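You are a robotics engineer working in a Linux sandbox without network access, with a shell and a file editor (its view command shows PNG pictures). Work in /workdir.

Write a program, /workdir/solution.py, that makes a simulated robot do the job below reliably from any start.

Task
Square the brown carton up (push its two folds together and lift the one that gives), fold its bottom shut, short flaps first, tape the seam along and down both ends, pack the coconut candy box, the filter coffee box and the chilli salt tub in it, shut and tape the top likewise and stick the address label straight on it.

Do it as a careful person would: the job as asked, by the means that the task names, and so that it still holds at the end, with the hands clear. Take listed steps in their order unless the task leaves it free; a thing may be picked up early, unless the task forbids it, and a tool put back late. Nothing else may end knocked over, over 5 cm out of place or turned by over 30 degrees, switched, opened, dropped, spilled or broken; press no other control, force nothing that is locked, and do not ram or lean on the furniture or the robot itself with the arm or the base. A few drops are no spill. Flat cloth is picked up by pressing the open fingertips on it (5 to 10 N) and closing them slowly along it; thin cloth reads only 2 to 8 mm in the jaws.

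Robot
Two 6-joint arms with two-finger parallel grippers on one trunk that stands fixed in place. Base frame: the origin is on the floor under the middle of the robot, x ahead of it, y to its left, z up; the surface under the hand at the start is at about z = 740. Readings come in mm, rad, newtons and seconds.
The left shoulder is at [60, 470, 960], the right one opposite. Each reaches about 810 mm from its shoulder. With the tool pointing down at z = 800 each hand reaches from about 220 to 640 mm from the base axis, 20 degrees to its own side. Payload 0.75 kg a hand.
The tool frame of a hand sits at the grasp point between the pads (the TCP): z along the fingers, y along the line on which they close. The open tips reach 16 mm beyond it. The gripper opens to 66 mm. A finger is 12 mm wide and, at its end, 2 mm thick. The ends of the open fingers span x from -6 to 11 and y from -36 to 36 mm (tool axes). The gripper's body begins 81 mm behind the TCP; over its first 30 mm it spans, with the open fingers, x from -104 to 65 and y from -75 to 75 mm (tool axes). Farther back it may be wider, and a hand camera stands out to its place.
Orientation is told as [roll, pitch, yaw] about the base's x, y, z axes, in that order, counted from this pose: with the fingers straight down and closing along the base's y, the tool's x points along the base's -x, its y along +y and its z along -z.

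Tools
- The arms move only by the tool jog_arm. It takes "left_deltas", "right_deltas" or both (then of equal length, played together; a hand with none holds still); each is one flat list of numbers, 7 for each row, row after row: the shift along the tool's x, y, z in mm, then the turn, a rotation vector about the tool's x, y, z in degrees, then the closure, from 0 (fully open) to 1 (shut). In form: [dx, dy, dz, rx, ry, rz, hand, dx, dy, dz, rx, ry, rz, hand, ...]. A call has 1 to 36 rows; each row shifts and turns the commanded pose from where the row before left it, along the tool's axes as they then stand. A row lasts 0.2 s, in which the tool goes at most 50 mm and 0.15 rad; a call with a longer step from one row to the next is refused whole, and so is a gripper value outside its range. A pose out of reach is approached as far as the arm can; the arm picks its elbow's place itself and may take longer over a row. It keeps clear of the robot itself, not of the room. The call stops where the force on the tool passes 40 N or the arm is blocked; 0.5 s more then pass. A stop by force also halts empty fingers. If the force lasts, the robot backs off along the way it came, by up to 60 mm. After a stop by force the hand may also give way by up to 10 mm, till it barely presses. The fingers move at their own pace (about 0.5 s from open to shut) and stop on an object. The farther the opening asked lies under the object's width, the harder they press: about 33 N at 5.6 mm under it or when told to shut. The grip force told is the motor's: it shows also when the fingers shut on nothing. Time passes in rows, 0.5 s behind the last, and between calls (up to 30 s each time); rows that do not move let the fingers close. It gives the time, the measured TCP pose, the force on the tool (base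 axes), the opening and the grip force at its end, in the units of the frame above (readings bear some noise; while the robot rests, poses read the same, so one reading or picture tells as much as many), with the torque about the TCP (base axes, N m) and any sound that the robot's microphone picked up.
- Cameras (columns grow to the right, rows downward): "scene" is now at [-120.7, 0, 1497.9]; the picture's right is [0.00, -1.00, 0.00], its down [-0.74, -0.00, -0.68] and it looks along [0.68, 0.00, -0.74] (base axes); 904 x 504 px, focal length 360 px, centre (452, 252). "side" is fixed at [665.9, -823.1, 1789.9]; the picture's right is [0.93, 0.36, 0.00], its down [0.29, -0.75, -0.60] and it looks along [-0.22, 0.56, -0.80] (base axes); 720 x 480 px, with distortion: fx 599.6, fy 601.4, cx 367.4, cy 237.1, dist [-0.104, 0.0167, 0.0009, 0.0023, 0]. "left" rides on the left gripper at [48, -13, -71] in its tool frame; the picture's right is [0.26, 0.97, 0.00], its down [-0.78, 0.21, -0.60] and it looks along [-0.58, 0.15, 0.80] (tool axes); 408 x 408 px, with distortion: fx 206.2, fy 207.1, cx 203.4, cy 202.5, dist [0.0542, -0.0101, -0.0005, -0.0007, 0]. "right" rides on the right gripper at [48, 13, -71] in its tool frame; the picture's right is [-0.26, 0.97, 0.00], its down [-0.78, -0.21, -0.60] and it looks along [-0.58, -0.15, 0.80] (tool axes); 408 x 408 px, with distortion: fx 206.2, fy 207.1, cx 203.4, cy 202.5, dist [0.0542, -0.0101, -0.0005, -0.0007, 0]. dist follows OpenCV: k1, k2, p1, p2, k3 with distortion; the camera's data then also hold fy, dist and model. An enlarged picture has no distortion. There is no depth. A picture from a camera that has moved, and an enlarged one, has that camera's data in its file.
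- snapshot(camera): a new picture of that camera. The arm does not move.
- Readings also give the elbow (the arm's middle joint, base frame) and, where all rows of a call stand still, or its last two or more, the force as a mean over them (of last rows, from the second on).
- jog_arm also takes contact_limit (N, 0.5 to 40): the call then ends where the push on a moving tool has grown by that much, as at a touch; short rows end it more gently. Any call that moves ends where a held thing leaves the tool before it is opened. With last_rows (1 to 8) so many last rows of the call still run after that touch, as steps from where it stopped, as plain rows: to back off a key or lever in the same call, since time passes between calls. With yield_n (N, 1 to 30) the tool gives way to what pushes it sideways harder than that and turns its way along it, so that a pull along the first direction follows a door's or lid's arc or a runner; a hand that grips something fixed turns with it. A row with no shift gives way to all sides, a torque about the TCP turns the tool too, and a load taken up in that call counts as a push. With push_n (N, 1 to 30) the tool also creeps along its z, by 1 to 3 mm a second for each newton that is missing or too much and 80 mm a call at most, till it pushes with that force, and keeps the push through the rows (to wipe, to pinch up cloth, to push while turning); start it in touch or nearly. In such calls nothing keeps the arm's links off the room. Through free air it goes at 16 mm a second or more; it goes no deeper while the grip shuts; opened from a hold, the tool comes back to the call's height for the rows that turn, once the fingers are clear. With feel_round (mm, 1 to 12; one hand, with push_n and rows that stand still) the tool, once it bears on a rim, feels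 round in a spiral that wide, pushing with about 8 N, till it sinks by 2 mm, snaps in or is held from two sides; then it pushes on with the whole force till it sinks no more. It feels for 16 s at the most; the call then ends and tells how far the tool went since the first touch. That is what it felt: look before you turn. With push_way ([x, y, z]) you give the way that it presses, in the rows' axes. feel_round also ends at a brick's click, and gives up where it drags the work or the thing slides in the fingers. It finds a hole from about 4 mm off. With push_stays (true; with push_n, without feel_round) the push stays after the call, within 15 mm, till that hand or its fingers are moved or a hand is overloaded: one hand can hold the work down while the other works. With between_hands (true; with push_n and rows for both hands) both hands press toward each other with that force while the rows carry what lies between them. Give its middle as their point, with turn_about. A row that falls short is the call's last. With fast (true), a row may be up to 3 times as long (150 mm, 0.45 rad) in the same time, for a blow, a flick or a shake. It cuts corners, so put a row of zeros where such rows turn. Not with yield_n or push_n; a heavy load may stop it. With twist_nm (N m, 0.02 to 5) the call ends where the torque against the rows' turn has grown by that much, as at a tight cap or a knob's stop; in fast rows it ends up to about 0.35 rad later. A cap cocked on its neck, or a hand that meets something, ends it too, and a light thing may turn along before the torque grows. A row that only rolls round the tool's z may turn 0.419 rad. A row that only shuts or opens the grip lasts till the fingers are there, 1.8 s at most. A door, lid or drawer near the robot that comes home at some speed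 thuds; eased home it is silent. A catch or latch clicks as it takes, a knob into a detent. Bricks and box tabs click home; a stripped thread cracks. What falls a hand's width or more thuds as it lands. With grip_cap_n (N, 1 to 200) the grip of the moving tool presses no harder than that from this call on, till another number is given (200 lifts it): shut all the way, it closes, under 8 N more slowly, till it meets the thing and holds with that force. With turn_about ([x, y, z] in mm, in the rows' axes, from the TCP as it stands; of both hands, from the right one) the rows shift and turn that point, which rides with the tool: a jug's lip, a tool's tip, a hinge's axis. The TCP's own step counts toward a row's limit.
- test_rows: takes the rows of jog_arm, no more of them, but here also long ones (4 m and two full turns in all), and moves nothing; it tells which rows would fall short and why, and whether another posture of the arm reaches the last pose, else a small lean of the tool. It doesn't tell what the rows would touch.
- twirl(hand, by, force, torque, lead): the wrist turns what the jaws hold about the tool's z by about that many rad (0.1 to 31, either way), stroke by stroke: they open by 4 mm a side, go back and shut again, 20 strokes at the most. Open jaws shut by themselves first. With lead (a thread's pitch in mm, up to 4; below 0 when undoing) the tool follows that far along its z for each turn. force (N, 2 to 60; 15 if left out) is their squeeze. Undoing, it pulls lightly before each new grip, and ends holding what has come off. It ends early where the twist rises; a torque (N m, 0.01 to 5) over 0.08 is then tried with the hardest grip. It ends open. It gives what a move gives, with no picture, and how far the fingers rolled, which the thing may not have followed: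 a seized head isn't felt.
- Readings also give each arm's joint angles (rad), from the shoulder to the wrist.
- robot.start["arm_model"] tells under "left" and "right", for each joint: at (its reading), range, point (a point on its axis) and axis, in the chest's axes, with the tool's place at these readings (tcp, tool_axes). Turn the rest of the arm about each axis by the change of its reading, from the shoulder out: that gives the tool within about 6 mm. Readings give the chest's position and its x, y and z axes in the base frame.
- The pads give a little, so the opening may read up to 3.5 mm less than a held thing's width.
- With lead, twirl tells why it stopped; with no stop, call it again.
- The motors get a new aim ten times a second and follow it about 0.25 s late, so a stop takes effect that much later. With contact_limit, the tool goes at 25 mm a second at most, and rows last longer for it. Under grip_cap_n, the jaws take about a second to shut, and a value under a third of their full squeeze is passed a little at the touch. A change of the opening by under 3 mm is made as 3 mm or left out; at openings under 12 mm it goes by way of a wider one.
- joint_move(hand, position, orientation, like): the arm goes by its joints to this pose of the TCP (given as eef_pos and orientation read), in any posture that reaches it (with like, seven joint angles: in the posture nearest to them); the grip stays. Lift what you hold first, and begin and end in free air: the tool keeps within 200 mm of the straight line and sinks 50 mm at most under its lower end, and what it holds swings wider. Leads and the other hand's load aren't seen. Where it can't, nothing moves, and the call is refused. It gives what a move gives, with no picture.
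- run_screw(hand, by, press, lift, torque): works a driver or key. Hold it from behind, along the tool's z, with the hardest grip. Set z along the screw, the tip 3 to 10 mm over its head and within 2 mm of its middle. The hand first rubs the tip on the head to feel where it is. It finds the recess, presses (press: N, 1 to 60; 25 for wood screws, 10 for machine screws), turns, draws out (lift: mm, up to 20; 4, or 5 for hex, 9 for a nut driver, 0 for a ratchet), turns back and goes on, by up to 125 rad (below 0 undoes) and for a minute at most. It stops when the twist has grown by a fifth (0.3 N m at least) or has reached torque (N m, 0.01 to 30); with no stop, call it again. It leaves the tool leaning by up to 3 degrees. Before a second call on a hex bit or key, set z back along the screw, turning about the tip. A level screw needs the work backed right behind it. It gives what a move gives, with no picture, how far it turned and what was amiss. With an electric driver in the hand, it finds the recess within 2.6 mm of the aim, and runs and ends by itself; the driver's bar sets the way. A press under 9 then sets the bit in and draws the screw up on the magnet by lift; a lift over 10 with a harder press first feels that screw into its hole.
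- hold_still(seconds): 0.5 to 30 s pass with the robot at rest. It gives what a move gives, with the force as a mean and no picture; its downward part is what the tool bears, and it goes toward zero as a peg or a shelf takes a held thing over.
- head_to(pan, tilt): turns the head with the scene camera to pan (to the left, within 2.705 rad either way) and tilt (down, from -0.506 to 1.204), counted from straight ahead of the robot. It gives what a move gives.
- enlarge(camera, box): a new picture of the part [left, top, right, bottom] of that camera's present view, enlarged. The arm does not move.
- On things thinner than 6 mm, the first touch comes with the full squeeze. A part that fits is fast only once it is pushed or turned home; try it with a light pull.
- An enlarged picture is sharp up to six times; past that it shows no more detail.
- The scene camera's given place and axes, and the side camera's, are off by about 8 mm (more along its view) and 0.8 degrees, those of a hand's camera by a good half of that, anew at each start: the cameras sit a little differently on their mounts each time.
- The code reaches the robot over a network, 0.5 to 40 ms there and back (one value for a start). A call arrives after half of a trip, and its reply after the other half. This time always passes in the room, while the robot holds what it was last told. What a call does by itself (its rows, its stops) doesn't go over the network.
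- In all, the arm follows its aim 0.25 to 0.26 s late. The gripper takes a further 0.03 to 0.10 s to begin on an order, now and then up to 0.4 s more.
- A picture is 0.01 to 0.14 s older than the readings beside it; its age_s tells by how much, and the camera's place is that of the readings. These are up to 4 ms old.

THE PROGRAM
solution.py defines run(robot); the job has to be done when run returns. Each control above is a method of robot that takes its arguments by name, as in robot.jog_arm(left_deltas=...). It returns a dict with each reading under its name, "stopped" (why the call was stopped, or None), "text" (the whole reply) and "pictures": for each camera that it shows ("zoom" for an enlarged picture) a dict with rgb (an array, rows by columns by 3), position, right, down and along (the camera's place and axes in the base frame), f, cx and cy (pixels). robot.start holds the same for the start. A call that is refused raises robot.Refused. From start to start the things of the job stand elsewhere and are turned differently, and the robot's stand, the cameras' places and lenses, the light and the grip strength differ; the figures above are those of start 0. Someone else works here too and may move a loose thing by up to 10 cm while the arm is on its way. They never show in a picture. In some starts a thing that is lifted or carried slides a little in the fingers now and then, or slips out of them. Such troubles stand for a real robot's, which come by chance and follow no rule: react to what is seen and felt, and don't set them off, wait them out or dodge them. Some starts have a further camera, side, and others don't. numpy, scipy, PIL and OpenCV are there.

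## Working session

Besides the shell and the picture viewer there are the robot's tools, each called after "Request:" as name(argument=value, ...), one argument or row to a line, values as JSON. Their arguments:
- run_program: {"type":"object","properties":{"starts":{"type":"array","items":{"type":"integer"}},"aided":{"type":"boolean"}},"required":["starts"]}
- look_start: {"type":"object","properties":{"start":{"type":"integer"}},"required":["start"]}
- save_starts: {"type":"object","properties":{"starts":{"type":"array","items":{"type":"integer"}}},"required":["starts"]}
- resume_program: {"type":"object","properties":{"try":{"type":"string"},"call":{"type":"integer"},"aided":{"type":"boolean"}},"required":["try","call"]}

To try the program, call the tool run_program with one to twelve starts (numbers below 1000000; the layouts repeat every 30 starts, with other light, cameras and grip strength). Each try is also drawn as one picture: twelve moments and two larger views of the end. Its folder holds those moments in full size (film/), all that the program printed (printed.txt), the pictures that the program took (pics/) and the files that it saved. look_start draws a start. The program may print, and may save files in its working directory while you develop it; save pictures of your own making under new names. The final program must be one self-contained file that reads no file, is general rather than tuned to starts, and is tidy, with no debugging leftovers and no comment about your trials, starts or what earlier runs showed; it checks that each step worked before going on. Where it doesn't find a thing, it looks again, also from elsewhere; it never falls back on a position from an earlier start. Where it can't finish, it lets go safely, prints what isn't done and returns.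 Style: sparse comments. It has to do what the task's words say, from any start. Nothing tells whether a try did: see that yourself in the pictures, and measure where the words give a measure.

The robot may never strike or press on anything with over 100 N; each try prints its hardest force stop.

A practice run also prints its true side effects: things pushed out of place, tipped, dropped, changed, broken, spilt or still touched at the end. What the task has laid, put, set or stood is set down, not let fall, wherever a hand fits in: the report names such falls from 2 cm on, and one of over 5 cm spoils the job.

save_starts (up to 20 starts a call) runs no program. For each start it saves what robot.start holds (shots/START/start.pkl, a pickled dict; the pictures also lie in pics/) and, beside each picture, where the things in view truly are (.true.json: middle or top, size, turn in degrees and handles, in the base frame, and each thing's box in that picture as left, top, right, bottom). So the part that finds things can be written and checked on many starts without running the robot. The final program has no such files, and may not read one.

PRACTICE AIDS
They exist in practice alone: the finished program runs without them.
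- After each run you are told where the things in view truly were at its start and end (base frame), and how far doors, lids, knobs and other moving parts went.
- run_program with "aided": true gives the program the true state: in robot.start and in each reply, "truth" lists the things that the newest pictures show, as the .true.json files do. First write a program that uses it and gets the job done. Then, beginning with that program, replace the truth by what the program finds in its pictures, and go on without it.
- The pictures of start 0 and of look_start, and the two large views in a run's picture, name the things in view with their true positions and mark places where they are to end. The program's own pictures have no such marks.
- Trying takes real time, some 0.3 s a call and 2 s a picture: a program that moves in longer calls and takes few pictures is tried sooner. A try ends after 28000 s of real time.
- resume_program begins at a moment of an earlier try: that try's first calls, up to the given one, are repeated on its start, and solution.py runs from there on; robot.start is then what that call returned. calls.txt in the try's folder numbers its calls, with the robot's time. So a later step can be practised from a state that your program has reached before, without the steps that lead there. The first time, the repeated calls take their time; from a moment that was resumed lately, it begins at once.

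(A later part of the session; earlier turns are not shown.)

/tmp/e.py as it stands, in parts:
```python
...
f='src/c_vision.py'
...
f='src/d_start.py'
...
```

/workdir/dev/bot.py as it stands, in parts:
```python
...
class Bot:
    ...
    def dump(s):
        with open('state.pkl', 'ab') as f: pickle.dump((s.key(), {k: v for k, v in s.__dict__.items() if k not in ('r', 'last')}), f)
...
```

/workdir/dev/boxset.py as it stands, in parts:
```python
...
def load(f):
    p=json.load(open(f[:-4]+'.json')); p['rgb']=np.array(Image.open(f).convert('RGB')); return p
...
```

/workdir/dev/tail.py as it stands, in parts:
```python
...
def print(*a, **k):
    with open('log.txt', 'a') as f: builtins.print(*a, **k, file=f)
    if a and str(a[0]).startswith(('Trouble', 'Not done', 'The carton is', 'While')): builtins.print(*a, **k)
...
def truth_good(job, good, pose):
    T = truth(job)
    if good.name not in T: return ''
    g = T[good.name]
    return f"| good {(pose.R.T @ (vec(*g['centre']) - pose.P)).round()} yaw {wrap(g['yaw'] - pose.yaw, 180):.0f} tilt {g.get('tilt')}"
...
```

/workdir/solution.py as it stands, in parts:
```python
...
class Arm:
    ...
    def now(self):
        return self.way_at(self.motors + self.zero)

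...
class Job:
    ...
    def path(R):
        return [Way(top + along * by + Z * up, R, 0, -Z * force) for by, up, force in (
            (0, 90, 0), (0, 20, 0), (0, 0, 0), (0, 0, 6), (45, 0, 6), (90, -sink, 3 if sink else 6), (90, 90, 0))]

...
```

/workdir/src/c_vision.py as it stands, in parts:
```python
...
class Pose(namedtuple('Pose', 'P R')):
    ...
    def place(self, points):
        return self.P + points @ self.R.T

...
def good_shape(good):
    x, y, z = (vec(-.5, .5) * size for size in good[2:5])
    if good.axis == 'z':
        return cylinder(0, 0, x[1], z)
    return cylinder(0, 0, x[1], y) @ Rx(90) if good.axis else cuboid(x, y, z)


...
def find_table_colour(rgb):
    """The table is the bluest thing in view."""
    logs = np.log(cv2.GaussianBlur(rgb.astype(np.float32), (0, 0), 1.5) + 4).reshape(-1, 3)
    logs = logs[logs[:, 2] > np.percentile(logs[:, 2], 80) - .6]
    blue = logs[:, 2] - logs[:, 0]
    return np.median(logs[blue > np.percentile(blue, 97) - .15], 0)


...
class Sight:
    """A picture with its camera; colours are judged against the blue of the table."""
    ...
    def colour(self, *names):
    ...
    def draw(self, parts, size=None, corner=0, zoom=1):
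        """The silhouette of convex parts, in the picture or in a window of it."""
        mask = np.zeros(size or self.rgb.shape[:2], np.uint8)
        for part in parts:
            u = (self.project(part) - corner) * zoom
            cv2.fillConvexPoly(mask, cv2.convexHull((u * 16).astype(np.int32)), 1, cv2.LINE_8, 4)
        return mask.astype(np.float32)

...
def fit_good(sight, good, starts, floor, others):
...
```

View /workdir/v/wallsL.png

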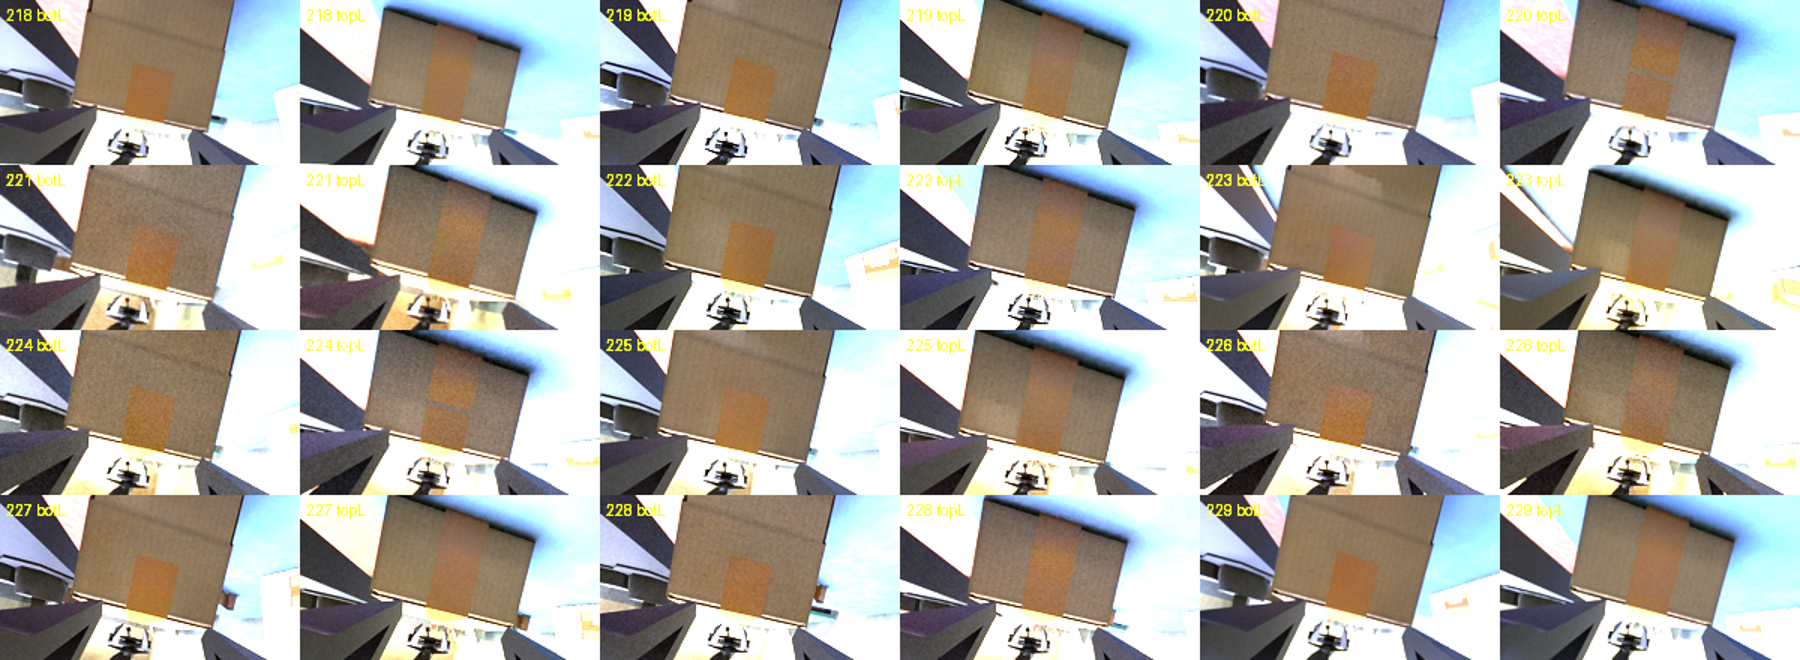

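```bash
cd /workdir && python3 - <<'E'
import glob
from PIL import Image, ImageDraw
d='runs/116_start220'
ts=[(int(l.split()[0]),float(l.split()[1])) for l in open(d+'/calls.txt') if 'enlarge' in l]
fs=sorted(glob.glob(d+'/pics/*_zoom.png'),key=lambda f:int(f.split('/')[-1].split('_')[0]))
m={n:f for (n,t),f in zip(ts,fs)}
sel=[339,343,356,360,373,377,390,394,407,411,424,428,441,445]
out=Image.new('RGB',(6*280,3*280))
for i,n in enumerate(sel):
    im=Image.open(m[n]).convert('RGB').resize((280,280)); ImageDraw.Draw(im).text((4,4),f'{n} {m[n][-13:]}',fill='yellow'); out.paste(im,(i%6*280,i//6*280))
out.save('v/m.png')
E
grep -n "def fit_good" -A32 src/c_vision.py; grep -n "class Sight" -A135 src/c_vision.py
```

```text
309:def fit_good(sight, good, starts, floor, others):
310-    def pose(x, y, yaw):
311-        return Pose(vec(x, y, floor + good.height / 2), Rz(yaw))
312-
313-    layer = lambda *x: [pose(*x).place(good_shape(good))], [good.colour], others
314-    x, quality = sight.fit([layer], starts, (4, 4, 8 * (good.axis != 'z')))
315-    return pose(*x), quality
316-
317-
318-def find_good(sight, good, ignored):
319-    """The good as it stands or lies, and its pose."""
320-    hidden = cv2.dilate(sight.draw(ignored), np.ones((11, 11))) > 0
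321-    mask = cv2.morphologyEx((sight.colour(good.colour) & ~hidden).astype(np.uint8), cv2.MORPH_CLOSE, np.ones((5, 5)))
322-    options = []
323-    for area, outline in sight.blobs(mask, TABLE + good.height / 2, .4 * good.length * good.width):
324-        if area > 3 * good.length * good.width or good.axis and sight.share([outline], 'orange') < .03:
325-            continue
326-        patch = sight.draw([outline])
327-        for form, bonus in ((good, 0), (on_its_side(good), -.1)):
328-            starts = [(*middle(outline), yaw) for yaw in range(0, 180, 180 if form.axis == 'z' else 30)]
329-            pose, quality = fit_good(sight, form, starts, TABLE, ['table'])
330-            drawn = sight.draw([pose.place(good_shape(form))])
331-            common = (patch * drawn).sum()
332-            options.append((quality * common / patch.sum() * (common / drawn.sum()) ** .4 + bonus, form, pose))
333-    quality, form, pose = max(options, key=lambda o: o[0], default=(0, None, None))
334-    print('good', good.colour, vec(*[o[0] for o in options]).round(2), end=' ')  # DEV
335-    if quality < .72:
336-        raise Failed(f'the {good.name} is not seen')
337-    return form, pose
338-
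339-
340-def find_gun(sight, known=None):
341-    def pose(x, y, yaw):
121:class Sight:
122-    """A picture with its camera; colours are judged against the blue of the table."""
123-
124-    def __init__(self, picture, error, table_colour=None):
125-        self.rgb, self.picture = picture['rgb'], picture
126-        self.focal, self.centre = picture['f'], vec(picture['cx'], picture['cy'])
127-        self.table_colour, self.classes = table_colour, None
128-        self.correct(error)
129-
130-    def correct(self, error):
131-        axes = np.array([self.picture[k] for k in ('right', 'down', 'along')], float)
132-        self.origin, self.axes = vec(*self.picture['position']) + error[:3] @ axes, rot(error[3:]) @ axes
133-
134-    def project(self, P):
135-        d = (P - self.origin) @ self.axes.T
136-        return self.centre + self.focal * d[..., :2] / d[..., 2:]
137-
138-    def shows(self, P):
139-        u = self.project(P)
140-        return (u > 0).all() and (u < self.rgb.shape[1::-1]).all()
141-
142-    def scale(self, P):
143-        return self.focal / ((P - self.origin) @ self.axes[2])
144-
145-    def ground(self, u, z):
146-        ray = np.concatenate([(u - self.centre) / self.focal, np.ones_like(u[..., :1])], -1) @ self.axes
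147-        return self.origin + ray * (z - self.origin[2]) / ray[..., 2:]
148-
149-    def colour(self, *names):
150-        if self.classes is None:
151-            logs = np.log(cv2.GaussianBlur(self.rgb.astype(np.float32), (0, 0), .8) + 4)
152-            r, light, b = np.moveaxis(logs - self.table_colour, -1, 0)
153-            r, b = r - light, b - light
154-            red = (r > .55) & (b > np.interp(r, (.55, .72, 1.4), (-.42, -.7, -1.04)))
155-            white = (self.rgb.min(2) > 235) | (light > .25) & (b - r < -.28) & (r > .08) & (r < .4) & (b > -.36)
156-            card = ~red & ((r > .36) & (b < np.where(light > -.5, -.45, -.64)) | (light > .15) & (r > .15) & (b < -.36))
157-            self.classes = {'table': ~white & (b - r > -.28) & (b > -.25) & (r > -.2), 'green': (r < .02) & (b < -.42),
158-                            'red': red, 'white': white, 'card': card, 'orange': card & (r > .74) & (b < -.95),
159-                            'warm': r + b / 2 > .3}
160-        return np.any([self.classes[name] for name in names], 0)
161-
162-    def ignore(self, parts):
163-        """Take no colour from where these parts show."""
164-        self.colour('card')
165-        elsewhere = self.draw(parts) == 0
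166-        self.classes = {name: mask & elsewhere for name, mask in self.classes.items()}
167-
168-    def weight(self, own, others):
169-        """How much each pixel speaks for a part of those own colours; a colour named again counts again."""
170-        return sum(self.colour(name) * np.float32(sign) for names, sign in ((own, 1), (others, -1)) for name in names)
171-
172-    def tint(self, points):
173-        """The median hue about these points, whatever the light's strength."""
174-        u = self.project(points).astype(np.float32)[None]
175-        logs = np.log(cv2.remap(self.rgb, u[..., 0], u[..., 1], cv2.INTER_LINEAR)[0] + 4.)
176-        return np.median(logs[:, ::2] - logs[:, 1:2], 0)
177-
178-    def blobs(self, mask, z, least):
179-        """Patches of at least that many mm2 at height z, largest first: (area, points on that plane)."""
180-        mask = cv2.morphologyEx(mask.astype(np.uint8), cv2.MORPH_OPEN, np.ones((3, 3)))
181-        found = []
182-        for contour in cv2.findContours(mask, cv2.RETR_EXTERNAL, cv2.CHAIN_APPROX_NONE)[0]:
183-            points = self.ground(contour[:, 0].astype(float), z)
184-            area = cv2.contourArea(points[:, :2].astype(np.float32))
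185-            if area > least:
186-                found.append((area, points))
187-        return sorted(found, key=lambda blob: -blob[0])
188-
189-    def draw(self, parts, size=None, corner=0, zoom=1):
190-        """The silhouette of convex parts, in the picture or in a window of it."""
191-        mask = np.zeros(size or self.rgb.shape[:2], np.uint8)
192-        for part in parts:
193-            u = (self.project(part) - corner) * zoom
194-            cv2.fillConvexPoly(mask, cv2.convexHull((u * 16).astype(np.int32)), 1, cv2.LINE_8, 4)
195-        return mask.astype(np.float32)
196-
197-    def share(self, parts, *names):
198-        """Which part of the silhouette has one of these colours."""
199-        mask = self.draw(parts)
200-        return float((mask * self.colour(*names)).sum() / max(mask.sum(), 1))
201-
202-    def explained(self, parts, name):
203-        """Which part of the patches of that colour that it overlaps the silhouette covers."""
204-        mask = cv2.dilate(self.draw(parts), np.ones((7, 7))) > 0
205-        patches = cv2.connectedComponents(cv2.erode(self.colour(name).astype(np.uint8), np.ones((5, 5))))[1]
206-        overlapped = np.isin(patches, patches[mask & (patches > 0)])
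207-        return float(mask[overlapped].sum()) / max(overlapped.sum(), 1)
208-
209-    def fit(self, layers, starts, steps, rounds=5, doubt=None, covering=False):
210-        """Find the parameters for which the silhouettes cover most of their own colours and least of others.
211-
212-        layers: (parameters -> convex parts, own colours, other colours). doubt: how far the parameters may
213-        lie from the start. Gives the parameters and how well they fit, 1 at best.
214-        """
215-        u = self.project(np.vstack([part for shape, _, _ in layers for s in starts for part in shape(*s)]))
216-        margin = 20 + .15 * np.ptp(u, axis=0).max()
217-        corner, end = (np.clip(bound, 0, self.rgb.shape[1::-1]) for bound in (u.min(0) - margin, u.max(0) + margin))
218-        extent = np.maximum(end - corner, 20)
219-        zoom = 360 / math.sqrt(extent.prod())
220-        size = tuple(int(n) for n in extent * zoom)
221-        window = np.c_[np.eye(2), -corner] * zoom
222-        weights = [cv2.warpAffine(self.weight(*colours), window, size).ravel() for _, *colours in layers]
223-
224-        def masks(x):
225-            drawn = [self.draw(shape(*x), size[::-1], corner, zoom).ravel() for shape, _, _ in layers]
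226-            return covered(drawn) if covering else drawn
227-
228-        def gain(x, start):
229-            total = sum(m @ w for m, w in zip(masks(x), weights))
230-            return total if doubt is None else total - 20 * (((x - start) / doubt) ** 2).sum()
231-
232-        def climb(x, start, steps, rounds):
233-            best, moves = gain(x, start), list(np.diag(steps))
234-            for _ in range(rounds):
235-                for _ in range(12):
236-                    origin = x
237-                    for move in moves + [None]:
238-                        move = x - origin if move is None else move
239-                        for sign in (1, -1):
240-                            while move.any() and (value := gain(x + sign * move, start)) > best:
241-                                x, best = x + sign * move, value
242-                    if x is origin:
243-                        break
244-                moves = [move / 2 for move in moves]
245-            return best, x, start
246-
247-        steps = vec(*steps)
248-        rough = sorted((climb(vec(*s), vec(*s), steps, 1) for s in starts), key=lambda o: -o[0])
249-        x = max((climb(x, start, steps / 2, rounds - 1) for _, x, start in rough[:3]), key=lambda o: o[0])[1]
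250-        right, known, area = np.sum([(m @ w, m @ np.abs(w), m.sum()) for m, w in zip(masks(x), weights)], 0)
251-        return x, float(right / max(known, .3 * area, 1))
252-
253-    def fingertips(self, way, reach):
254-        """Where the two fingertips of a hand at about `way` show: (side, pixel) for those seen clearly."""
255-        hand = Pose(way.P - way.R @ TIP, way.R)
256-        bright = cv2.GaussianBlur(self.rgb, (0, 0), 1).max(2).astype(np.float32)
```

View /workdir/v/m.png

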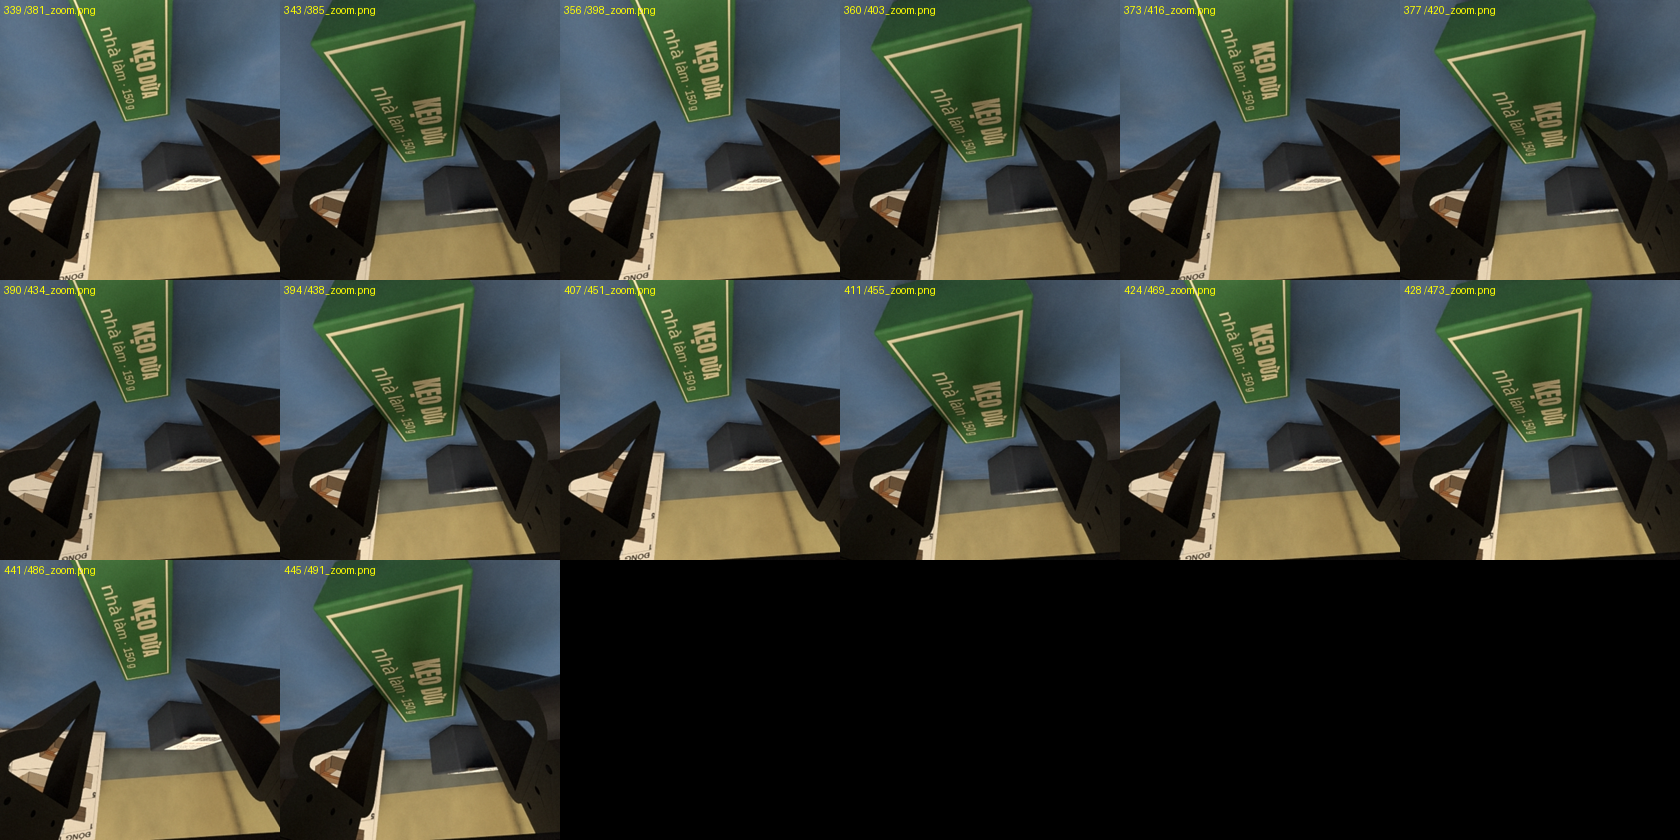

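```bash
cd /workdir && grep -n "def look" -B1 -A22 src/b_robot.py; grep -n "table_colour" src/*.py; sed -n 1,112p src/d_start.py; cat runs/116_start220/pics/385_zoom.json; grep -n "^CANDY\|^Good\|^COFFEE\|^TUB" src/*.py; grep -n "def good_shape" -A10 src/*.py
```

```text
115-
116:    def look(self):
117-        """A picture of the hand's camera, placed by the calibrated joints."""
118-        picture = self.rig.call('enlarge', camera=self.side, box=[0, 0, 408, 408])['pictures']['zoom']
119-        sight = Sight(picture, np.zeros(6), self.table_colour)
120-        (p, R), now = self.told, self.now
121-        turn = now.R @ R.T
122-        sight.origin, sight.axes = now.P - now.R @ self.point + turn @ (sight.origin - p), sight.axes @ turn.T
123-        return sight
124-
125-    def go(self, *ways, **options):
126-        self.rig.play({self: ways}, **options)
127-
128-    def shift(self, by, **options):
129-        self.go(Way(self.goal.P + by), **options)
130-
131-    def grip(self, gap, **options):
132-        self.held = None
133-        self.go(self.goal.opened(gap), hold=3, **options)
134-
135-    def mind(self, name):
136-        """From now on, notice if the fingers close further."""
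137-        self.held = name, self.gap - 8
138-
--
279-
280:    def look(self, P, height):
281-        """An enlarged scene picture about a place, `height` mm high there."""
282-        wide = self.wide
283-        rows, columns = wide.rgb.shape[:2]
284-        half = vec(columns / rows, 1) * height * wide.scale(P) / 2
285-        u = wide.project(P)
286-        box = np.r_[np.maximum(u - half, 0), np.minimum(u + half, (columns, rows))]
287-        picture = self.call('enlarge', camera='scene', box=[int(v) for v in box])['pictures']['zoom']
288-        return Sight(picture, self.camera_error, self.table_colour)
src/b_robot.py:42:        self.table_colour = find_table_colour(reply['pictures'][side]['rgb'])
src/b_robot.py:119:        sight = Sight(picture, np.zeros(6), self.table_colour)
src/b_robot.py:206:        self.wide = self.table_colour = None
src/b_robot.py:288:        return Sight(picture, self.camera_error, self.table_colour)
src/c_vision.py:108:def find_table_colour(rgb):
src/c_vision.py:124:    def __init__(self, picture, error, table_colour=None):
src/c_vision.py:127:        self.table_colour, self.classes = table_colour, None
src/c_vision.py:152:            r, light, b = np.moveaxis(logs - self.table_colour, -1, 0)
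src/d_start.py:52:    rig.table_colour = find_table_colour(rig.wide.rgb)


# ---------------------------------------------------------------- finding the bearings

HEAD = -.06, .87
SHOWING = [(0, .4, 2.8, -.8, -1.5, -.8), (.1, -.2, 2.4, -1.7, -1.3, -.1), (-.1, .5, 1.9, -1.9, -1.5, -.2),
           (.7, .8, 1.3, -1.9, -1.2, .2), (1, .9, 1.1, -1.3, -1, -.1), (1, .7, 1.6, -.7, -.8, .2),
           (1, .9, .8, 1.2, 1, -1.8), (.4, .1, 1.8, .6, 1.6, -1.8)]
EXPECTED_ERROR = np.r_[6, 6, 9, .01, .01, .01, np.tile(np.r_[vec(1.4, .6, .6, 3.5, .9, 3.5) * DEG, 3, 3, 3], 2)]
RESTING = vec(0, 1.2, 0)


def assume(rig, x):
    rig.camera_error, rig.left.zero, rig.left.mount, rig.right.zero, rig.right.mount = np.split(
        x * EXPECTED_ERROR, (6, 12, 15, 21))


def adjust(job):
    """Solve for the camera's mounting and the arms' errors, from the fingertips seen and the table touched."""
    rig = job.rig

    def misses(x):
        assume(rig, x)
        out = []
        for side, motors, gap, picture, finger, pixel in job.sightings:
            arm, sight = getattr(rig, side), Sight(picture, rig.camera_error)
            way = arm.way_at(motors + arm.zero)
            out += list((sight.project(way.P + way.R[:, 1] * finger * gap / 2) - pixel) / sight.scale(way.P))
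        for side, motors in job.touches:
            arm = getattr(rig, side)
            way = arm.way_at(motors + arm.zero)
            out += [way.P[2] - 3 * abs(way.R[2, 0]) - TABLE] * 3
        return np.r_[out, x * .7]

    plans = [arm.plan - arm.zero for arm in rig.arms]
    for loss in ('soft_l1', 'cauchy'):
        job.errors = least_squares(misses, job.errors, loss=loss, f_scale=3, max_nfev=12).x
    spread = np.median(np.abs(misses(job.errors)[:-len(job.errors)]))
    for arm, plan in zip(rig.arms, plans):
        arm.plan = plan + arm.zero
        arm.goal = arm.way_at(arm.plan)
    rig.wide.correct(rig.camera_error)
    print('cal', len(job.sightings), spread.round(2), rig.camera_error[:3].round(1), *[f'{(a.zero / DEG).round(1)} {a.mount.round(1)}' for a in rig.arms]) if job.touches else 0  # DEV
    return spread


def calibrate(job):
    """Show the fingertips to the scene camera in several postures."""
    rig = job.rig
    rig.park()
    rig.face(*HEAD)
    rig.table_colour = find_table_colour(rig.wide.rgb)
    shots = []
    for arm in rig.arms:
        poses = np.array(SHOWING) * JOINT_SIGN[arm.side]
        arm.jump(np.r_[PARKED, poses[0, 3:]])
        for q in poses:
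            arm.jump(q)
            shots.append((arm, arm.motors, arm.gap, rig.look(arm.now.P, 280)))
        arm.park()
        arm.jump(np.r_[PARKED, RESTING])
    for reach in (70, 20, 6):
        job.sightings = []
        for arm, motors, gap, sight in shots:
            sight.correct(rig.camera_error)
            job.sightings += [(arm.side, motors, gap, dict(sight.picture, rgb=None), *tip)
                              for tip in sight.fingertips(arm.way_at(motors + arm.zero).opened(gap), reach)]
        spread = adjust(job) if job.sightings else 9
    if spread > 2 or min(sum(s[0] == arm.side for s in job.sightings) for arm in rig.arms) < 7:
        raise Failed('the fingertips are not seen clearly')


def touch_table(job):
    """Lower both hands until they rest on the table, and correct the arms' heights by that."""
    rig = job.rig
    heights = {arm: [arm.now.P[2]] for arm in rig.arms}
    for _ in range(14):
        rig.play({arm: [arm.goal.moved(-Z * 2.5)] for arm in heights})
        for arm, zs in list(heights.items()):
            zs.append(arm.now.P[2])
            if len(zs) > 3 and zs[-4] - zs[-1] < 2.2:
                job.touches += [(arm.side, arm.motors)] * bool(zs[-1] < TABLE + 8.5)
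                print('touch', arm.side, vec(*zs).round(1), 'aim', arm.goal.P[2].round(1), end='; ')  # DEV
                del heights[arm]
        if not heights:
            return adjust(job)
    raise Failed('the table is not felt')


def search(rig, find, near=None, height=260):
    """Look for a thing about the place where it should be, then everywhere, then with the arms and the head moved."""
    if near is not None:
        try:
            return find(rig.look(near, height))
        except Failed:
            pass
    try:
        return find(rig.look(vec(430, -80, TABLE), 760))
    except Failed:
        pass
    for pan in (.3, -.4):
        rig.face(pan, HEAD[1])
        try:
            return find(rig.look(vec(430, 700 * pan, TABLE), 760))
        except Failed as failure:
            reason = failure
        finally:
            rig.face(*HEAD)
    raise reason


class Job:
{"position": [310.2, 35.9, 814.3], "right": [-0.3835, 0.9219, 0.0563], "down": [0.4224, 0.1208, 0.8983], "along": [0.8213, 0.3682, -0.4358], "f": 214.6, "cx": 202.9, "cy": 202.2, "age_s": 0.019}src/c_vision.py:24:Good = namedtuple('Good', 'name colour length width height axis')
src/c_vision.py:25:CANDY = Good('coconut candy box', 'green', 110, 50, 34, None)
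src/c_vision.py:26:COFFEE = Good('filter coffee box', 'red', 90, 52, 40, None)
src/c_vision.py:27:TUB = Good('chilli salt tub', 'card', 54, 54, 46, 'z')
src/c_vision.py:56:def good_shape(good):
src/c_vision.py-57-    x, y, z = (vec(-.5, .5) * size for size in good[2:5])
src/c_vision.py-58-    if good.axis == 'z':
src/c_vision.py-59-        return cylinder(0, 0, x[1], z)
src/c_vision.py-60-    return cylinder(0, 0, x[1], y) @ Rx(90) if good.axis else cuboid(x, y, z)
src/c_vision.py-61-
src/c_vision.py-62-
src/c_vision.py-63-def carton_shape(corner, upper, lower):
src/c_vision.py-64-    """The panels of the carton: y along its length, z along the tube; flaps in the order far, left, near, right."""
src/c_vision.py-65-    across = vec(sin(corner), -cos(corner), 0) * HALF_WIDTH
src/c_vision.py-66-    corners = [across - Y * HALF_LENGTH, across + Y * HALF_LENGTH, Y * HALF_LENGTH - across, -Y * HALF_LENGTH - across]
```

```bash
cd /workdir && grep -l "not well in the fingers" runs/*/printed.txt | while read f; do echo "$f $(grep -c 'not well in' $f) $(grep 'not well in' $f | sed 's/.*: the //; s/ is not.*//' | sort | uniq -c | tr '\n' ' ')"; done; grep -h "^close" runs/11[0-5]*/log.txt runs/10[0-9]*/log.txt 2>/dev/null | grep green | head -80
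```

```text
runs/089_start37/printed.txt 3       3 coconut candy box 
runs/090_start84/printed.txt 2       2 coconut candy box 
runs/097_start165/printed.txt 1       1 coconut candy box 
runs/101_start12/printed.txt 1       1 coconut candy box 
runs/101_start20/printed.txt 1       1 coconut candy box 
runs/101_start29/printed.txt 1       1 coconut candy box 
runs/103_start188/printed.txt 1       1 filter coffee box 
runs/103_start191/printed.txt 1       1 filter coffee box 
runs/103_start193/printed.txt 1       1 coconut candy box 
runs/109_start5/printed.txt 1       1 coconut candy box 
runs/116_start220/printed.txt 7       7 coconut candy box 
runs/116_start224/printed.txt 1       1 coconut candy box 
runs/116_start228/printed.txt 1       1 coconut candy box 
close left green [6 -0.2] 0.0 0.95 | good [1 1 0] yaw -1 tilt 0
close right green [6.2 1] 1.5 0.86 | good [-3 -2 0] yaw 0 tilt 0
close left green [-7 -1.8] 0.0 0.91 | good [-2 -6 0] yaw 0 tilt 0
close right green [16.5 0.5] 0.0 0.76 | good [7 -6 0] yaw 0 tilt 0
close left green [1 1.8] 1.0 1.0 | good [-5 0 0] yaw 0 tilt 0
close right green [4.5 -1] 0.0 0.93 | good [-1 -6 0] yaw -1 tilt 0
close left green [-7.5 13.8] 0.0 0.67 | good [-2 -1 0] yaw 1 tilt 0
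close right green [-1 -2.5] 0.5 0.94 | good [-3 -3 0] yaw 1 tilt 0
close left green [-0.5 -2.5] 0.0 0.95 | good [3 -5 0] yaw 0 tilt 0
close right green [-5.5 -0.5] 0.5 0.71 | good [1 4 0] yaw 1 tilt 0
close right green [2 -6.5] -0.5 1.0 | good [-1 -7 0] yaw -2 tilt 0
close left green [9.5 4] -1.0 0.81 | good [3 3 0] yaw -1 tilt 0
close right green [-4.5 -1.5] 1.5 0.84 | good [4 1 0] yaw 1 tilt 0
close left green [16 -2] 0.0 0.95 | good [-1 4 0] yaw -0 tilt 0
close right green [6.2 1] 0.5 0.88 | good [-3 -3 0] yaw 0 tilt 0
close left green [-5.8 -1] 0.0 0.86 | good [-1 -5 0] yaw 0 tilt 0
close right green [16.8 0.2] 0.0 0.74 | good [7 -6 0] yaw 0 tilt 0
close left green [-0.5 2.8] 1.0 1.0 | good [-3 0 0] yaw 0 tilt 0
close right green [0 -4] 0.0 0.91 | good [0 -5 0] yaw 0 tilt 0
close right green [7.8 -9] 0.0 1.0 | good [-1 -4 0] yaw -2 tilt 0
close left green [-4.2 -3.5] 0.0 0.99 | good [5 -4 0] yaw 0 tilt 0
close right green [-4.2 0] 1.0 0.92 | good [5 -4 0] yaw 1 tilt 0
close left green [0.8 -1] 0.0 0.95 | good [2 -5 0] yaw 0 tilt 0
close right green [-6.5 0.2] 1.0 0.69 | good [2 6 0] yaw 1 tilt 0
close right green [1.2 1] 0.0 0.69 | good [0 2 0] yaw -0 tilt 0
close right green [-0.2 5] 4.0 0.72 | good [0 -3 0] yaw 0 tilt 0
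close right green [6 -5.2] 0.0 0.86 | good [-2 -8 0] yaw -1 tilt 0
close left green [-2.2 -2] -0.5 1.0 | good [3 -1 0] yaw 0 tilt 0
close right green [0.8 -0.5] 0.0 0.89 | good [2 -6 0] yaw -0 tilt 0
close left green [3.2 5.2] 0.0 0.9 | good [-3 0 0] yaw -0 tilt 0
close right green [-6 5] -0.5 1.0 | good [-3 0 0] yaw 2 tilt 0
close left green [0 -0.5] 1.0 0.99 | good [1 2 0] yaw -0 tilt 0
close right green [10.5 -2.8] 0.0 0.94 | good [1 -1 0] yaw 0 tilt 0
close right green [7 -2.2] 0.0 0.84 | good [2 6 0] yaw -1 tilt 0
close right green [6.2 -9.2] 0.0 1.0 | good [0 -5 0] yaw -1 tilt 0
close left green [-2.8 -2] -1.0 1.0 | good [3 -2 0] yaw 0 tilt 0
close right green [-0.8 -0.5] 0.0 0.87 | good [1 -6 0] yaw -1 tilt 0
close right green [-3 -0.5] 0.0 0.93 | good [6 -4 0] yaw 0 tilt 0
close right green [3 -8] -1.0 1.0 | good [-1 -6 0] yaw -2 tilt 0
close left green [-5.5 2] 0.0 0.86 | good [-5 2 0] yaw -0 tilt 0
close right green [-5 0] 0.0 1.0 | good [-4 -2 0] yaw 0 tilt 0
close right green [-4.5 -6.8] 0.0 0.98 | good [-2 -4 0] yaw -1 tilt 0
close right green [1.2 -5.2] 0.0 1.0 | good [-2 -5 0] yaw -2 tilt 0
close left green [-4 0.5] 0.0 0.81 | good [-3 1 0] yaw -0 tilt 0
close right green [-0.5 -0.5] 0.0 1.0 | good [-5 -5 0] yaw 0 tilt 0
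close left green [7.5 -1.2] 0.0 0.96 | good [1 2 0] yaw -1 tilt 0
close right green [5.5 2.2] 0.0 0.86 | good [-3 -2 0] yaw -0 tilt 0
close left green [-7.5 -2] 0.0 0.92 | good [-2 -6 0] yaw 0 tilt 0
close right green [15.2 0] 0.5 0.76 | good [6 -7 0] yaw 0 tilt 0
close right green [4.5 -8.2] 0.0 0.91 | good [-4 -3 0] yaw -1 tilt 0
```

```bash
cd /workdir && sed -n 105,119p src/c_vision.py; ls runs/116_start220/pics | head -8; cat > dev/gripcheck.py <<'E'
import sys,glob,json
sys.path.insert(0,'/workdir')
import numpy as np, cv2
from PIL import Image
import solution as S
def pic(f):
    j=json.load(open(f[:-4]+'.json')); j['rgb']=np.array(Image.open(f).convert('RGB')); return j
d='runs/116_start220/pics/'
first=sorted(glob.glob(d+'*_right.png'))[0]
tc=S.find_table_colour(pic(first)['rgb']); print(first,tc,np.exp(tc))
tiles=[]
for n in (381,385,403,420,491):
    p=pic(d+f'{n}_zoom.png'); s=S.Sight(p,np.zeros(6),tc)
    g=s.colour('green'); t=s.colour('table')
    best=None
    for x in (370,385,400):
        for y in (50,65):
            pose,q=S.fit_good(s,S.CANDY,[(x,y,30)],S.TABLE,['table']); print(n,x,y,pose.P.round(1),round(pose.yaw,1),round(q,2))
    im=p['rgb'].copy(); im[g]=(0,255,0); im[t&~g]=(0,0,255); im[t&g]=(255,255,0)
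    m=s.draw([pose.place(S.good_shape(S.CANDY))]).astype(np.uint8)
    cv2.drawContours(im,cv2.findContours(m,0,1)[0],-1,(255,0,0),1)
    tiles.append(np.vstack([p['rgb'],im]))
Image.fromarray(np.hstack(tiles)).save('v/m.png')
E
python3 dev/gripcheck.py
```

```text
# ---------------------------------------------------------------- vision

def find_table_colour(rgb):
    """The table is the bluest thing in view."""
    logs = np.log(cv2.GaussianBlur(rgb.astype(np.float32), (0, 0), 1.5) + 4).reshape(-1, 3)
    logs = logs[logs[:, 2] > np.percentile(logs[:, 2], 80) - .6]
    blue = logs[:, 2] - logs[:, 0]
    return np.median(logs[blue > np.percentile(blue, 97) - .15], 0)


def covered(masks):
    """Each mask less those that follow it."""
    return [mask * (sum(masks[i + 1:]) == 0) for i, mask in enumerate(masks)]

000_left.json
000_left.png
000_right.json
000_right.png
000_scene.json
000_scene.png
000_side.json
000_side.png
runs/116_start220/pics/000_right.png [4.62016  4.818309 4.990879] [101.510284 123.75562  147.06564 ]
381 370 50 [376.8  66.  757. ] 30.0 0.87
381 370 65 [377.5  66.5 757. ] 30.0 0.87
381 385 50 [377.5  66.2 757. ] 29.5 0.87
381 385 65 [377.5  66.2 757. ] 29.5 0.87
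381 400 50 [377.   66.2 757. ] 30.0 0.87
381 400 65 [377.5  66.5 757. ] 30.0 0.87
385 370 50 [356.2  50.  757. ] 33.0 0.61
385 370 65 [383.2  68.  757. ] 32.0 0.79
385 385 50 [365.5  60.2 757. ] 20.0 0.8
385 385 65 [383.5  67.5 757. ] 31.0 0.79
385 400 50 [372.8  64.5 757. ] 22.0 0.91
385 400 65 [377.5  70.  757. ] 30.0 0.88
403 370 50 [358.8  50.5 757. ] 34.0 0.59
403 370 65 [383.8  66.  757. ] 30.5 0.78
403 385 50 [372.2  61.5 757. ] 20.0 0.74
403 385 65 [384.2  66.  757. ] 30.0 0.79
403 400 50 [370.2  61.5 757. ] 20.5 0.88
403 400 65 [381.2  66.  757. ] 25.0 0.81
420 370 50 [361.8  51.  757. ] 34.0 0.56
420 370 65 [384.  65. 757.] 30.5 0.78
420 385 50 [368.8  58.5 757. ] 18.5 0.78
420 385 65 [383.8  65.  757. ] 30.0 0.78
420 400 50 [367.5  58.5 757. ] 19.0 0.9
420 400 65 [384.  65. 757.] 30.0 0.78
491 370 50 [374.   50.5 757. ] 32.0 0.58
491 370 65 [386.5  59.  757. ] 30.0 0.78
491 385 50 [374.2  51.  757. ] 32.5 0.58
491 385 65 [387.  59. 757.] 30.0 0.79
491 400 50 [374.8  54.8 757. ] 20.0 0.82
491 400 65 [387.2  58.8 757. ] 30.0 0.79
```

View /workdir/v/m.png

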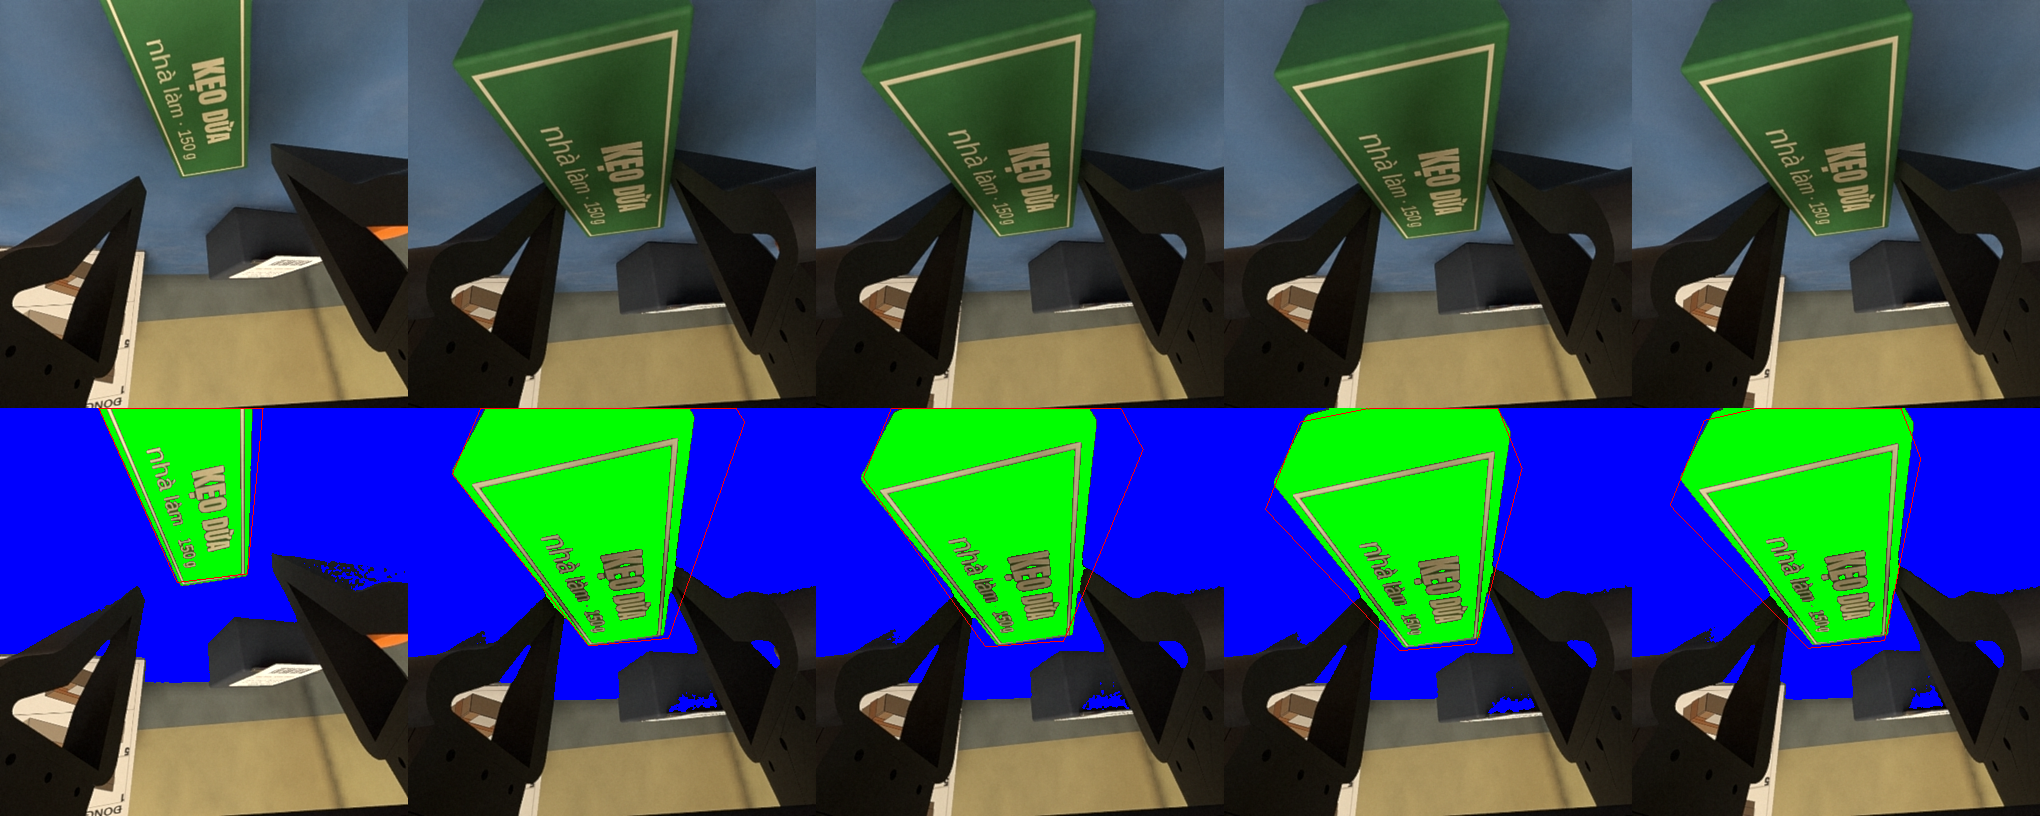

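```bash
cd /workdir && cat mk3.sh; cat dev/tail.py | head -120; cat > dev/closeup.py <<'E'


LAST = 7
_in_place = in_place


def in_place(arm, good, pose, leeway):
    import pickle
    look = arm.look

    def saving():
        sight = look()
        pickle.dump(dict(picture=sight.picture, origin=sight.origin, axes=sight.axes, table=sight.table_colour, good=tuple(good),
                         P=pose.P, R=pose.R, leeway=leeway, side=arm.side, now=(arm.now.P, arm.now.R), goal=(arm.goal.P, arm.goal.R),
                         truth=truth_good(arm, good, pose)), open(f'close{arm.rig.n}.pkl', 'wb'))
        return sight

    arm.look = saving
    try:
        return _in_place(arm, good, pose, leeway)
    finally:
        del arm.look
E
./mk3.sh dev/closeup.py && tail -5 solution.py
```

```text
#!/bin/bash
# dev build: ./mk3.sh [extra files]   (lines ending '# FINAL' are left out)
cat src/[a-z]_*.py dev/tail.py "$@" | sed 's/^.*# FINAL$//' > solution.py
python3 -c "import solution"


# ================================================================ DEV
import pickle, glob, time, traceback
from PIL import Image
np.set_printoptions(linewidth=200, formatter={'float': lambda v: f'{v:.4g}' if abs(v) > .005 else '0'})
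TRUTH = {}
LAST = 99
TRIES = 5
_call = Rig.call
def _counted(self, tool, **k):
    self.n = getattr(self, 'n', 0) + 1
    r = _call(self, tool, **k)
    self.t = r.get('time', getattr(self, 't', 0))
    for t in r.get('truth') or []: TRUTH[t['name'].replace('brown carton ', '')] = t
    if r.get('stopped'): print('STOP', self.n, r['stopped'][:130])
    if 'as far as the arm can' in r.get('text', ''): print('SHORT', self.n, r['text'].split('as far as the arm can')[1][:100])
    for l in r.get('text', '').split('\n'):
        if 'heard' in l.lower(): self.heard = getattr(self, 'heard', []) + [l[7:70]]
    for h in SHOULDER:
        if h + '_wrist_force' in r: getattr(self, h).F = vec(*r[h + '_wrist_force'])
    return r
Rig.call = _counted
def truth(job):
    if 'truth' in job.rig.robot.start: job.rig.call('snapshot', camera='scene')
    return TRUTH
def truth_lying(job):
    T = truth(job)
    if 'brown carton' not in T: return ''
    c = T['brown carton']; return f"| true {c['centre']} {c['yaw'] + 90} tilt {c['tilt']} wall {T['left wall']['now']}"
def truth_box(job):
    T = truth(job)
    if not {'brown carton', 'left wall', 'right wall'} <= set(T): return ''
    c = T['brown carton']; P = (vec(*T['left wall']['centre']) + vec(*T['right wall']['centre'])) / 2
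    f = lambda e: [round(T.get(f'{n} {e} flap', {'now': -99})['now']) for n in ('back', 'left', 'front', 'right')]
    return f"| true {P.round()} {wrap(c['yaw'] + 90, 180)} tilt {c['tilt']} wall {T['left wall']['now']} bot {f('bottom')} top {f('top')}"
def lags(job):
    h = getattr(job.rig, 'heard', []); job.rig.heard = []
    return ' '.join(f"{a.side[0]} {(a.now.P - a.goal.P).round()} F{a.F.round()} w{a.gap:.0f}" for a in job.rig.arms) + (f' {h}' if h else '')
def compare(job):
    T = truth(job); out = []
    for n, p in [(g.name, p) for g, p in job.goods.items()] + [('red tape gun', job.gun_home), ('address label', job.label)]:
        if n in T: out.append(f"{n.split()[1]} {(p.P - T[n]['centre'])[:2].round(1)} {wrap(heading(p.R[:, 0]) - T[n]['yaw'], 90):.1f}")
    print('errors', *out, 'work', job.work)
def shot(job, name, P=None, size=420, side=True):
    P = vec(380, -220, 840) if P is None else P
    Image.fromarray(job.rig.look(P, size).rgb).save(name + 'c.png')
    c = SIDE.get('c')
    if c and side:
        s = Sight(dict(c, rgb=None), np.zeros(6)); u = s.project(P); h = vec(1.5, 1) * size * s.scale(P) / 2
        box = np.r_[np.maximum(u - h, 0), np.minimum(u + h, (720, 480))]
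        Image.fromarray(job.rig.call('enlarge', camera='side', box=[int(v) for v in box])['pictures']['zoom']['rgb']).save(name + 'i.png')
SIDE = {}
def plain(v):
    if isinstance(v, Pose): return ('@pose', v.P, v.R)
    if isinstance(v, Way): return ('@way', *v)
    if isinstance(v, Good): return ('@good', *v)
    if isinstance(v, Sight): return ('@sight', dict(v.picture, rgb=v.rgb[..., :0]))
    if isinstance(v, list): return [plain(x) for x in v]
    if isinstance(v, dict): return {plain(k): plain(x) for k, x in v.items()}
    return v
def unplain(v):
    if isinstance(v, tuple) and v and isinstance(v[0], str):
        if v[0] == '@pose': return Pose(*v[1:])
        if v[0] == '@way': return Way(*v[1:])
        if v[0] == '@good': return Good(*v[1:])
        if v[0] == '@sight': return Sight(v[1], np.zeros(6))
    if isinstance(v, list): return [unplain(x) for x in v]
    if isinstance(v, dict): return {unplain(k): unplain(x) for k, x in v.items()}
    return v
def objs(job): return job, job.rig, job.left, job.right
def mark(job, name):
    job.rig.wait(.5)
    st = [plain({k: v for k, v in o.__dict__.items() if k not in ('rig', 'robot', 'left', 'right', 'arms')}) for o in objs(job)]
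    with open('state2.pkl', 'ab') as f: pickle.dump((job.rig.t, np.r_[job.left.motors, job.right.motors], st, TRUTH, SIDE), f)
    print('MARK', name, job.rig.n, 't', round(job.rig.t))
def restore(job):
    import os
    t = job.rig.robot.start['time']; key = np.r_[job.left.motors, job.right.motors]; found = []
    for fn in sorted(glob.glob('../*_' + os.getcwd().split('_')[-1] + '/state2.pkl'), reverse=True)[:12]:
        with open(fn, 'rb') as f:
            while True:
                try: t1, k1, st, T, S = pickle.load(f)
                except EOFError: break
                found.append((abs(t1 - t) / (300 + t * 2) + np.abs(k1 - key).max(), fn, t1, st, T, S))
    d, fn, t1, st, T, S = min(found, key=lambda o: o[0])
    print('RESTORED', fn, round(d, 3), t1, t)
    if d > .12: raise SystemExit('NOT RESTORED')
    for o, d in zip(objs(job), st): o.__dict__.update({k: v for k, v in unplain(d).items() if k not in ('motors', 'told', 'gap', 'n')})
    job.packed = job.packed or []; TRUTH.update(T); SIDE.update(S); job.rig.wide.correct(job.rig.camera_error)
    job.rig.n = [s['n'] for s in st if 'n' in s][0]
def begin(job):
    robot = job.rig.robot; job.done = 0
    if robot.start['time'] > 0: restore(job)
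    elif 'side' in robot.start['pictures']: SIDE['c'] = dict(robot.start['pictures']['side'], rgb=None)
def trouble(job, e):
    print('  FAILED call', job.rig.n, 't', round(job.rig.t), lags(job), truth_box(job), [f'{l.name}:{l.lineno}' for l in traceback.extract_tb(e.__traceback__)[2:5]]); shot(job, f'fail{job.rig.n}')
import builtins
def print(*a, **k):
    with open('log.txt', 'a') as f: builtins.print(*a, **k, file=f)
    if a and str(a[0]).startswith(('Trouble', 'Not done', 'The carton is', 'While')): builtins.print(*a, **k)
IN_LINE_ = frame(-X, Z)
def truth_gun(job):
    T = truth(job)
    if 'red tape gun' not in T: return None
    g = T['red tape gun']; C = vec(*g['centre']); H = vec(*g['handles'][0]); R1 = job.right.now.R @ IN_LINE_ if C[2] > 800 else Rz(g['yaw'])
    def res(w):
        R = rot(w) @ R1; hx = math.hypot(R[0, 0], R[1, 0])
        return np.r_[(R @ vec(-93.2, -17, 0) - (H - C)) / .5, (math.acos(np.clip(R[2, 2], -1, 1)) / DEG - g['tilt']) / .4, hx * wrap(heading(R[:, 0]) - g['yaw']) / .4, w / .3]
    return Pose(C, rot(least_squares(res, np.ones(3) * .01).x) @ R1)
def gun_rel(job):
    G = truth_gun(job)
    if G is None: return ''
    w = job.right.now; p = w.P - w.R @ job.right.point
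    return f'| true roller in tool {(w.R.T @ (G.at(140, -50, 0) - p)).round(1)} turn {(rotvec(w.R.T @ G.R @ IN_LINE_.T) / DEG).round(1)}'
def roller(job):
    G = truth_gun(job); T = TRUTH
    if G is None: return lags(job)
    c = T['brown carton']; R = Rz(wrap(c['yaw'] + 90, 180)); P = (vec(*T['left wall']['centre']) + vec(*T['right wall']['centre'])) / 2
    h = getattr(job.rig, 'heard', []); job.rig.heard = []; M = R.T @ G.R
    arm.look = saving
    try:
        return _in_place(arm, good, pose, leeway)
    finally:
        del arm.look
```

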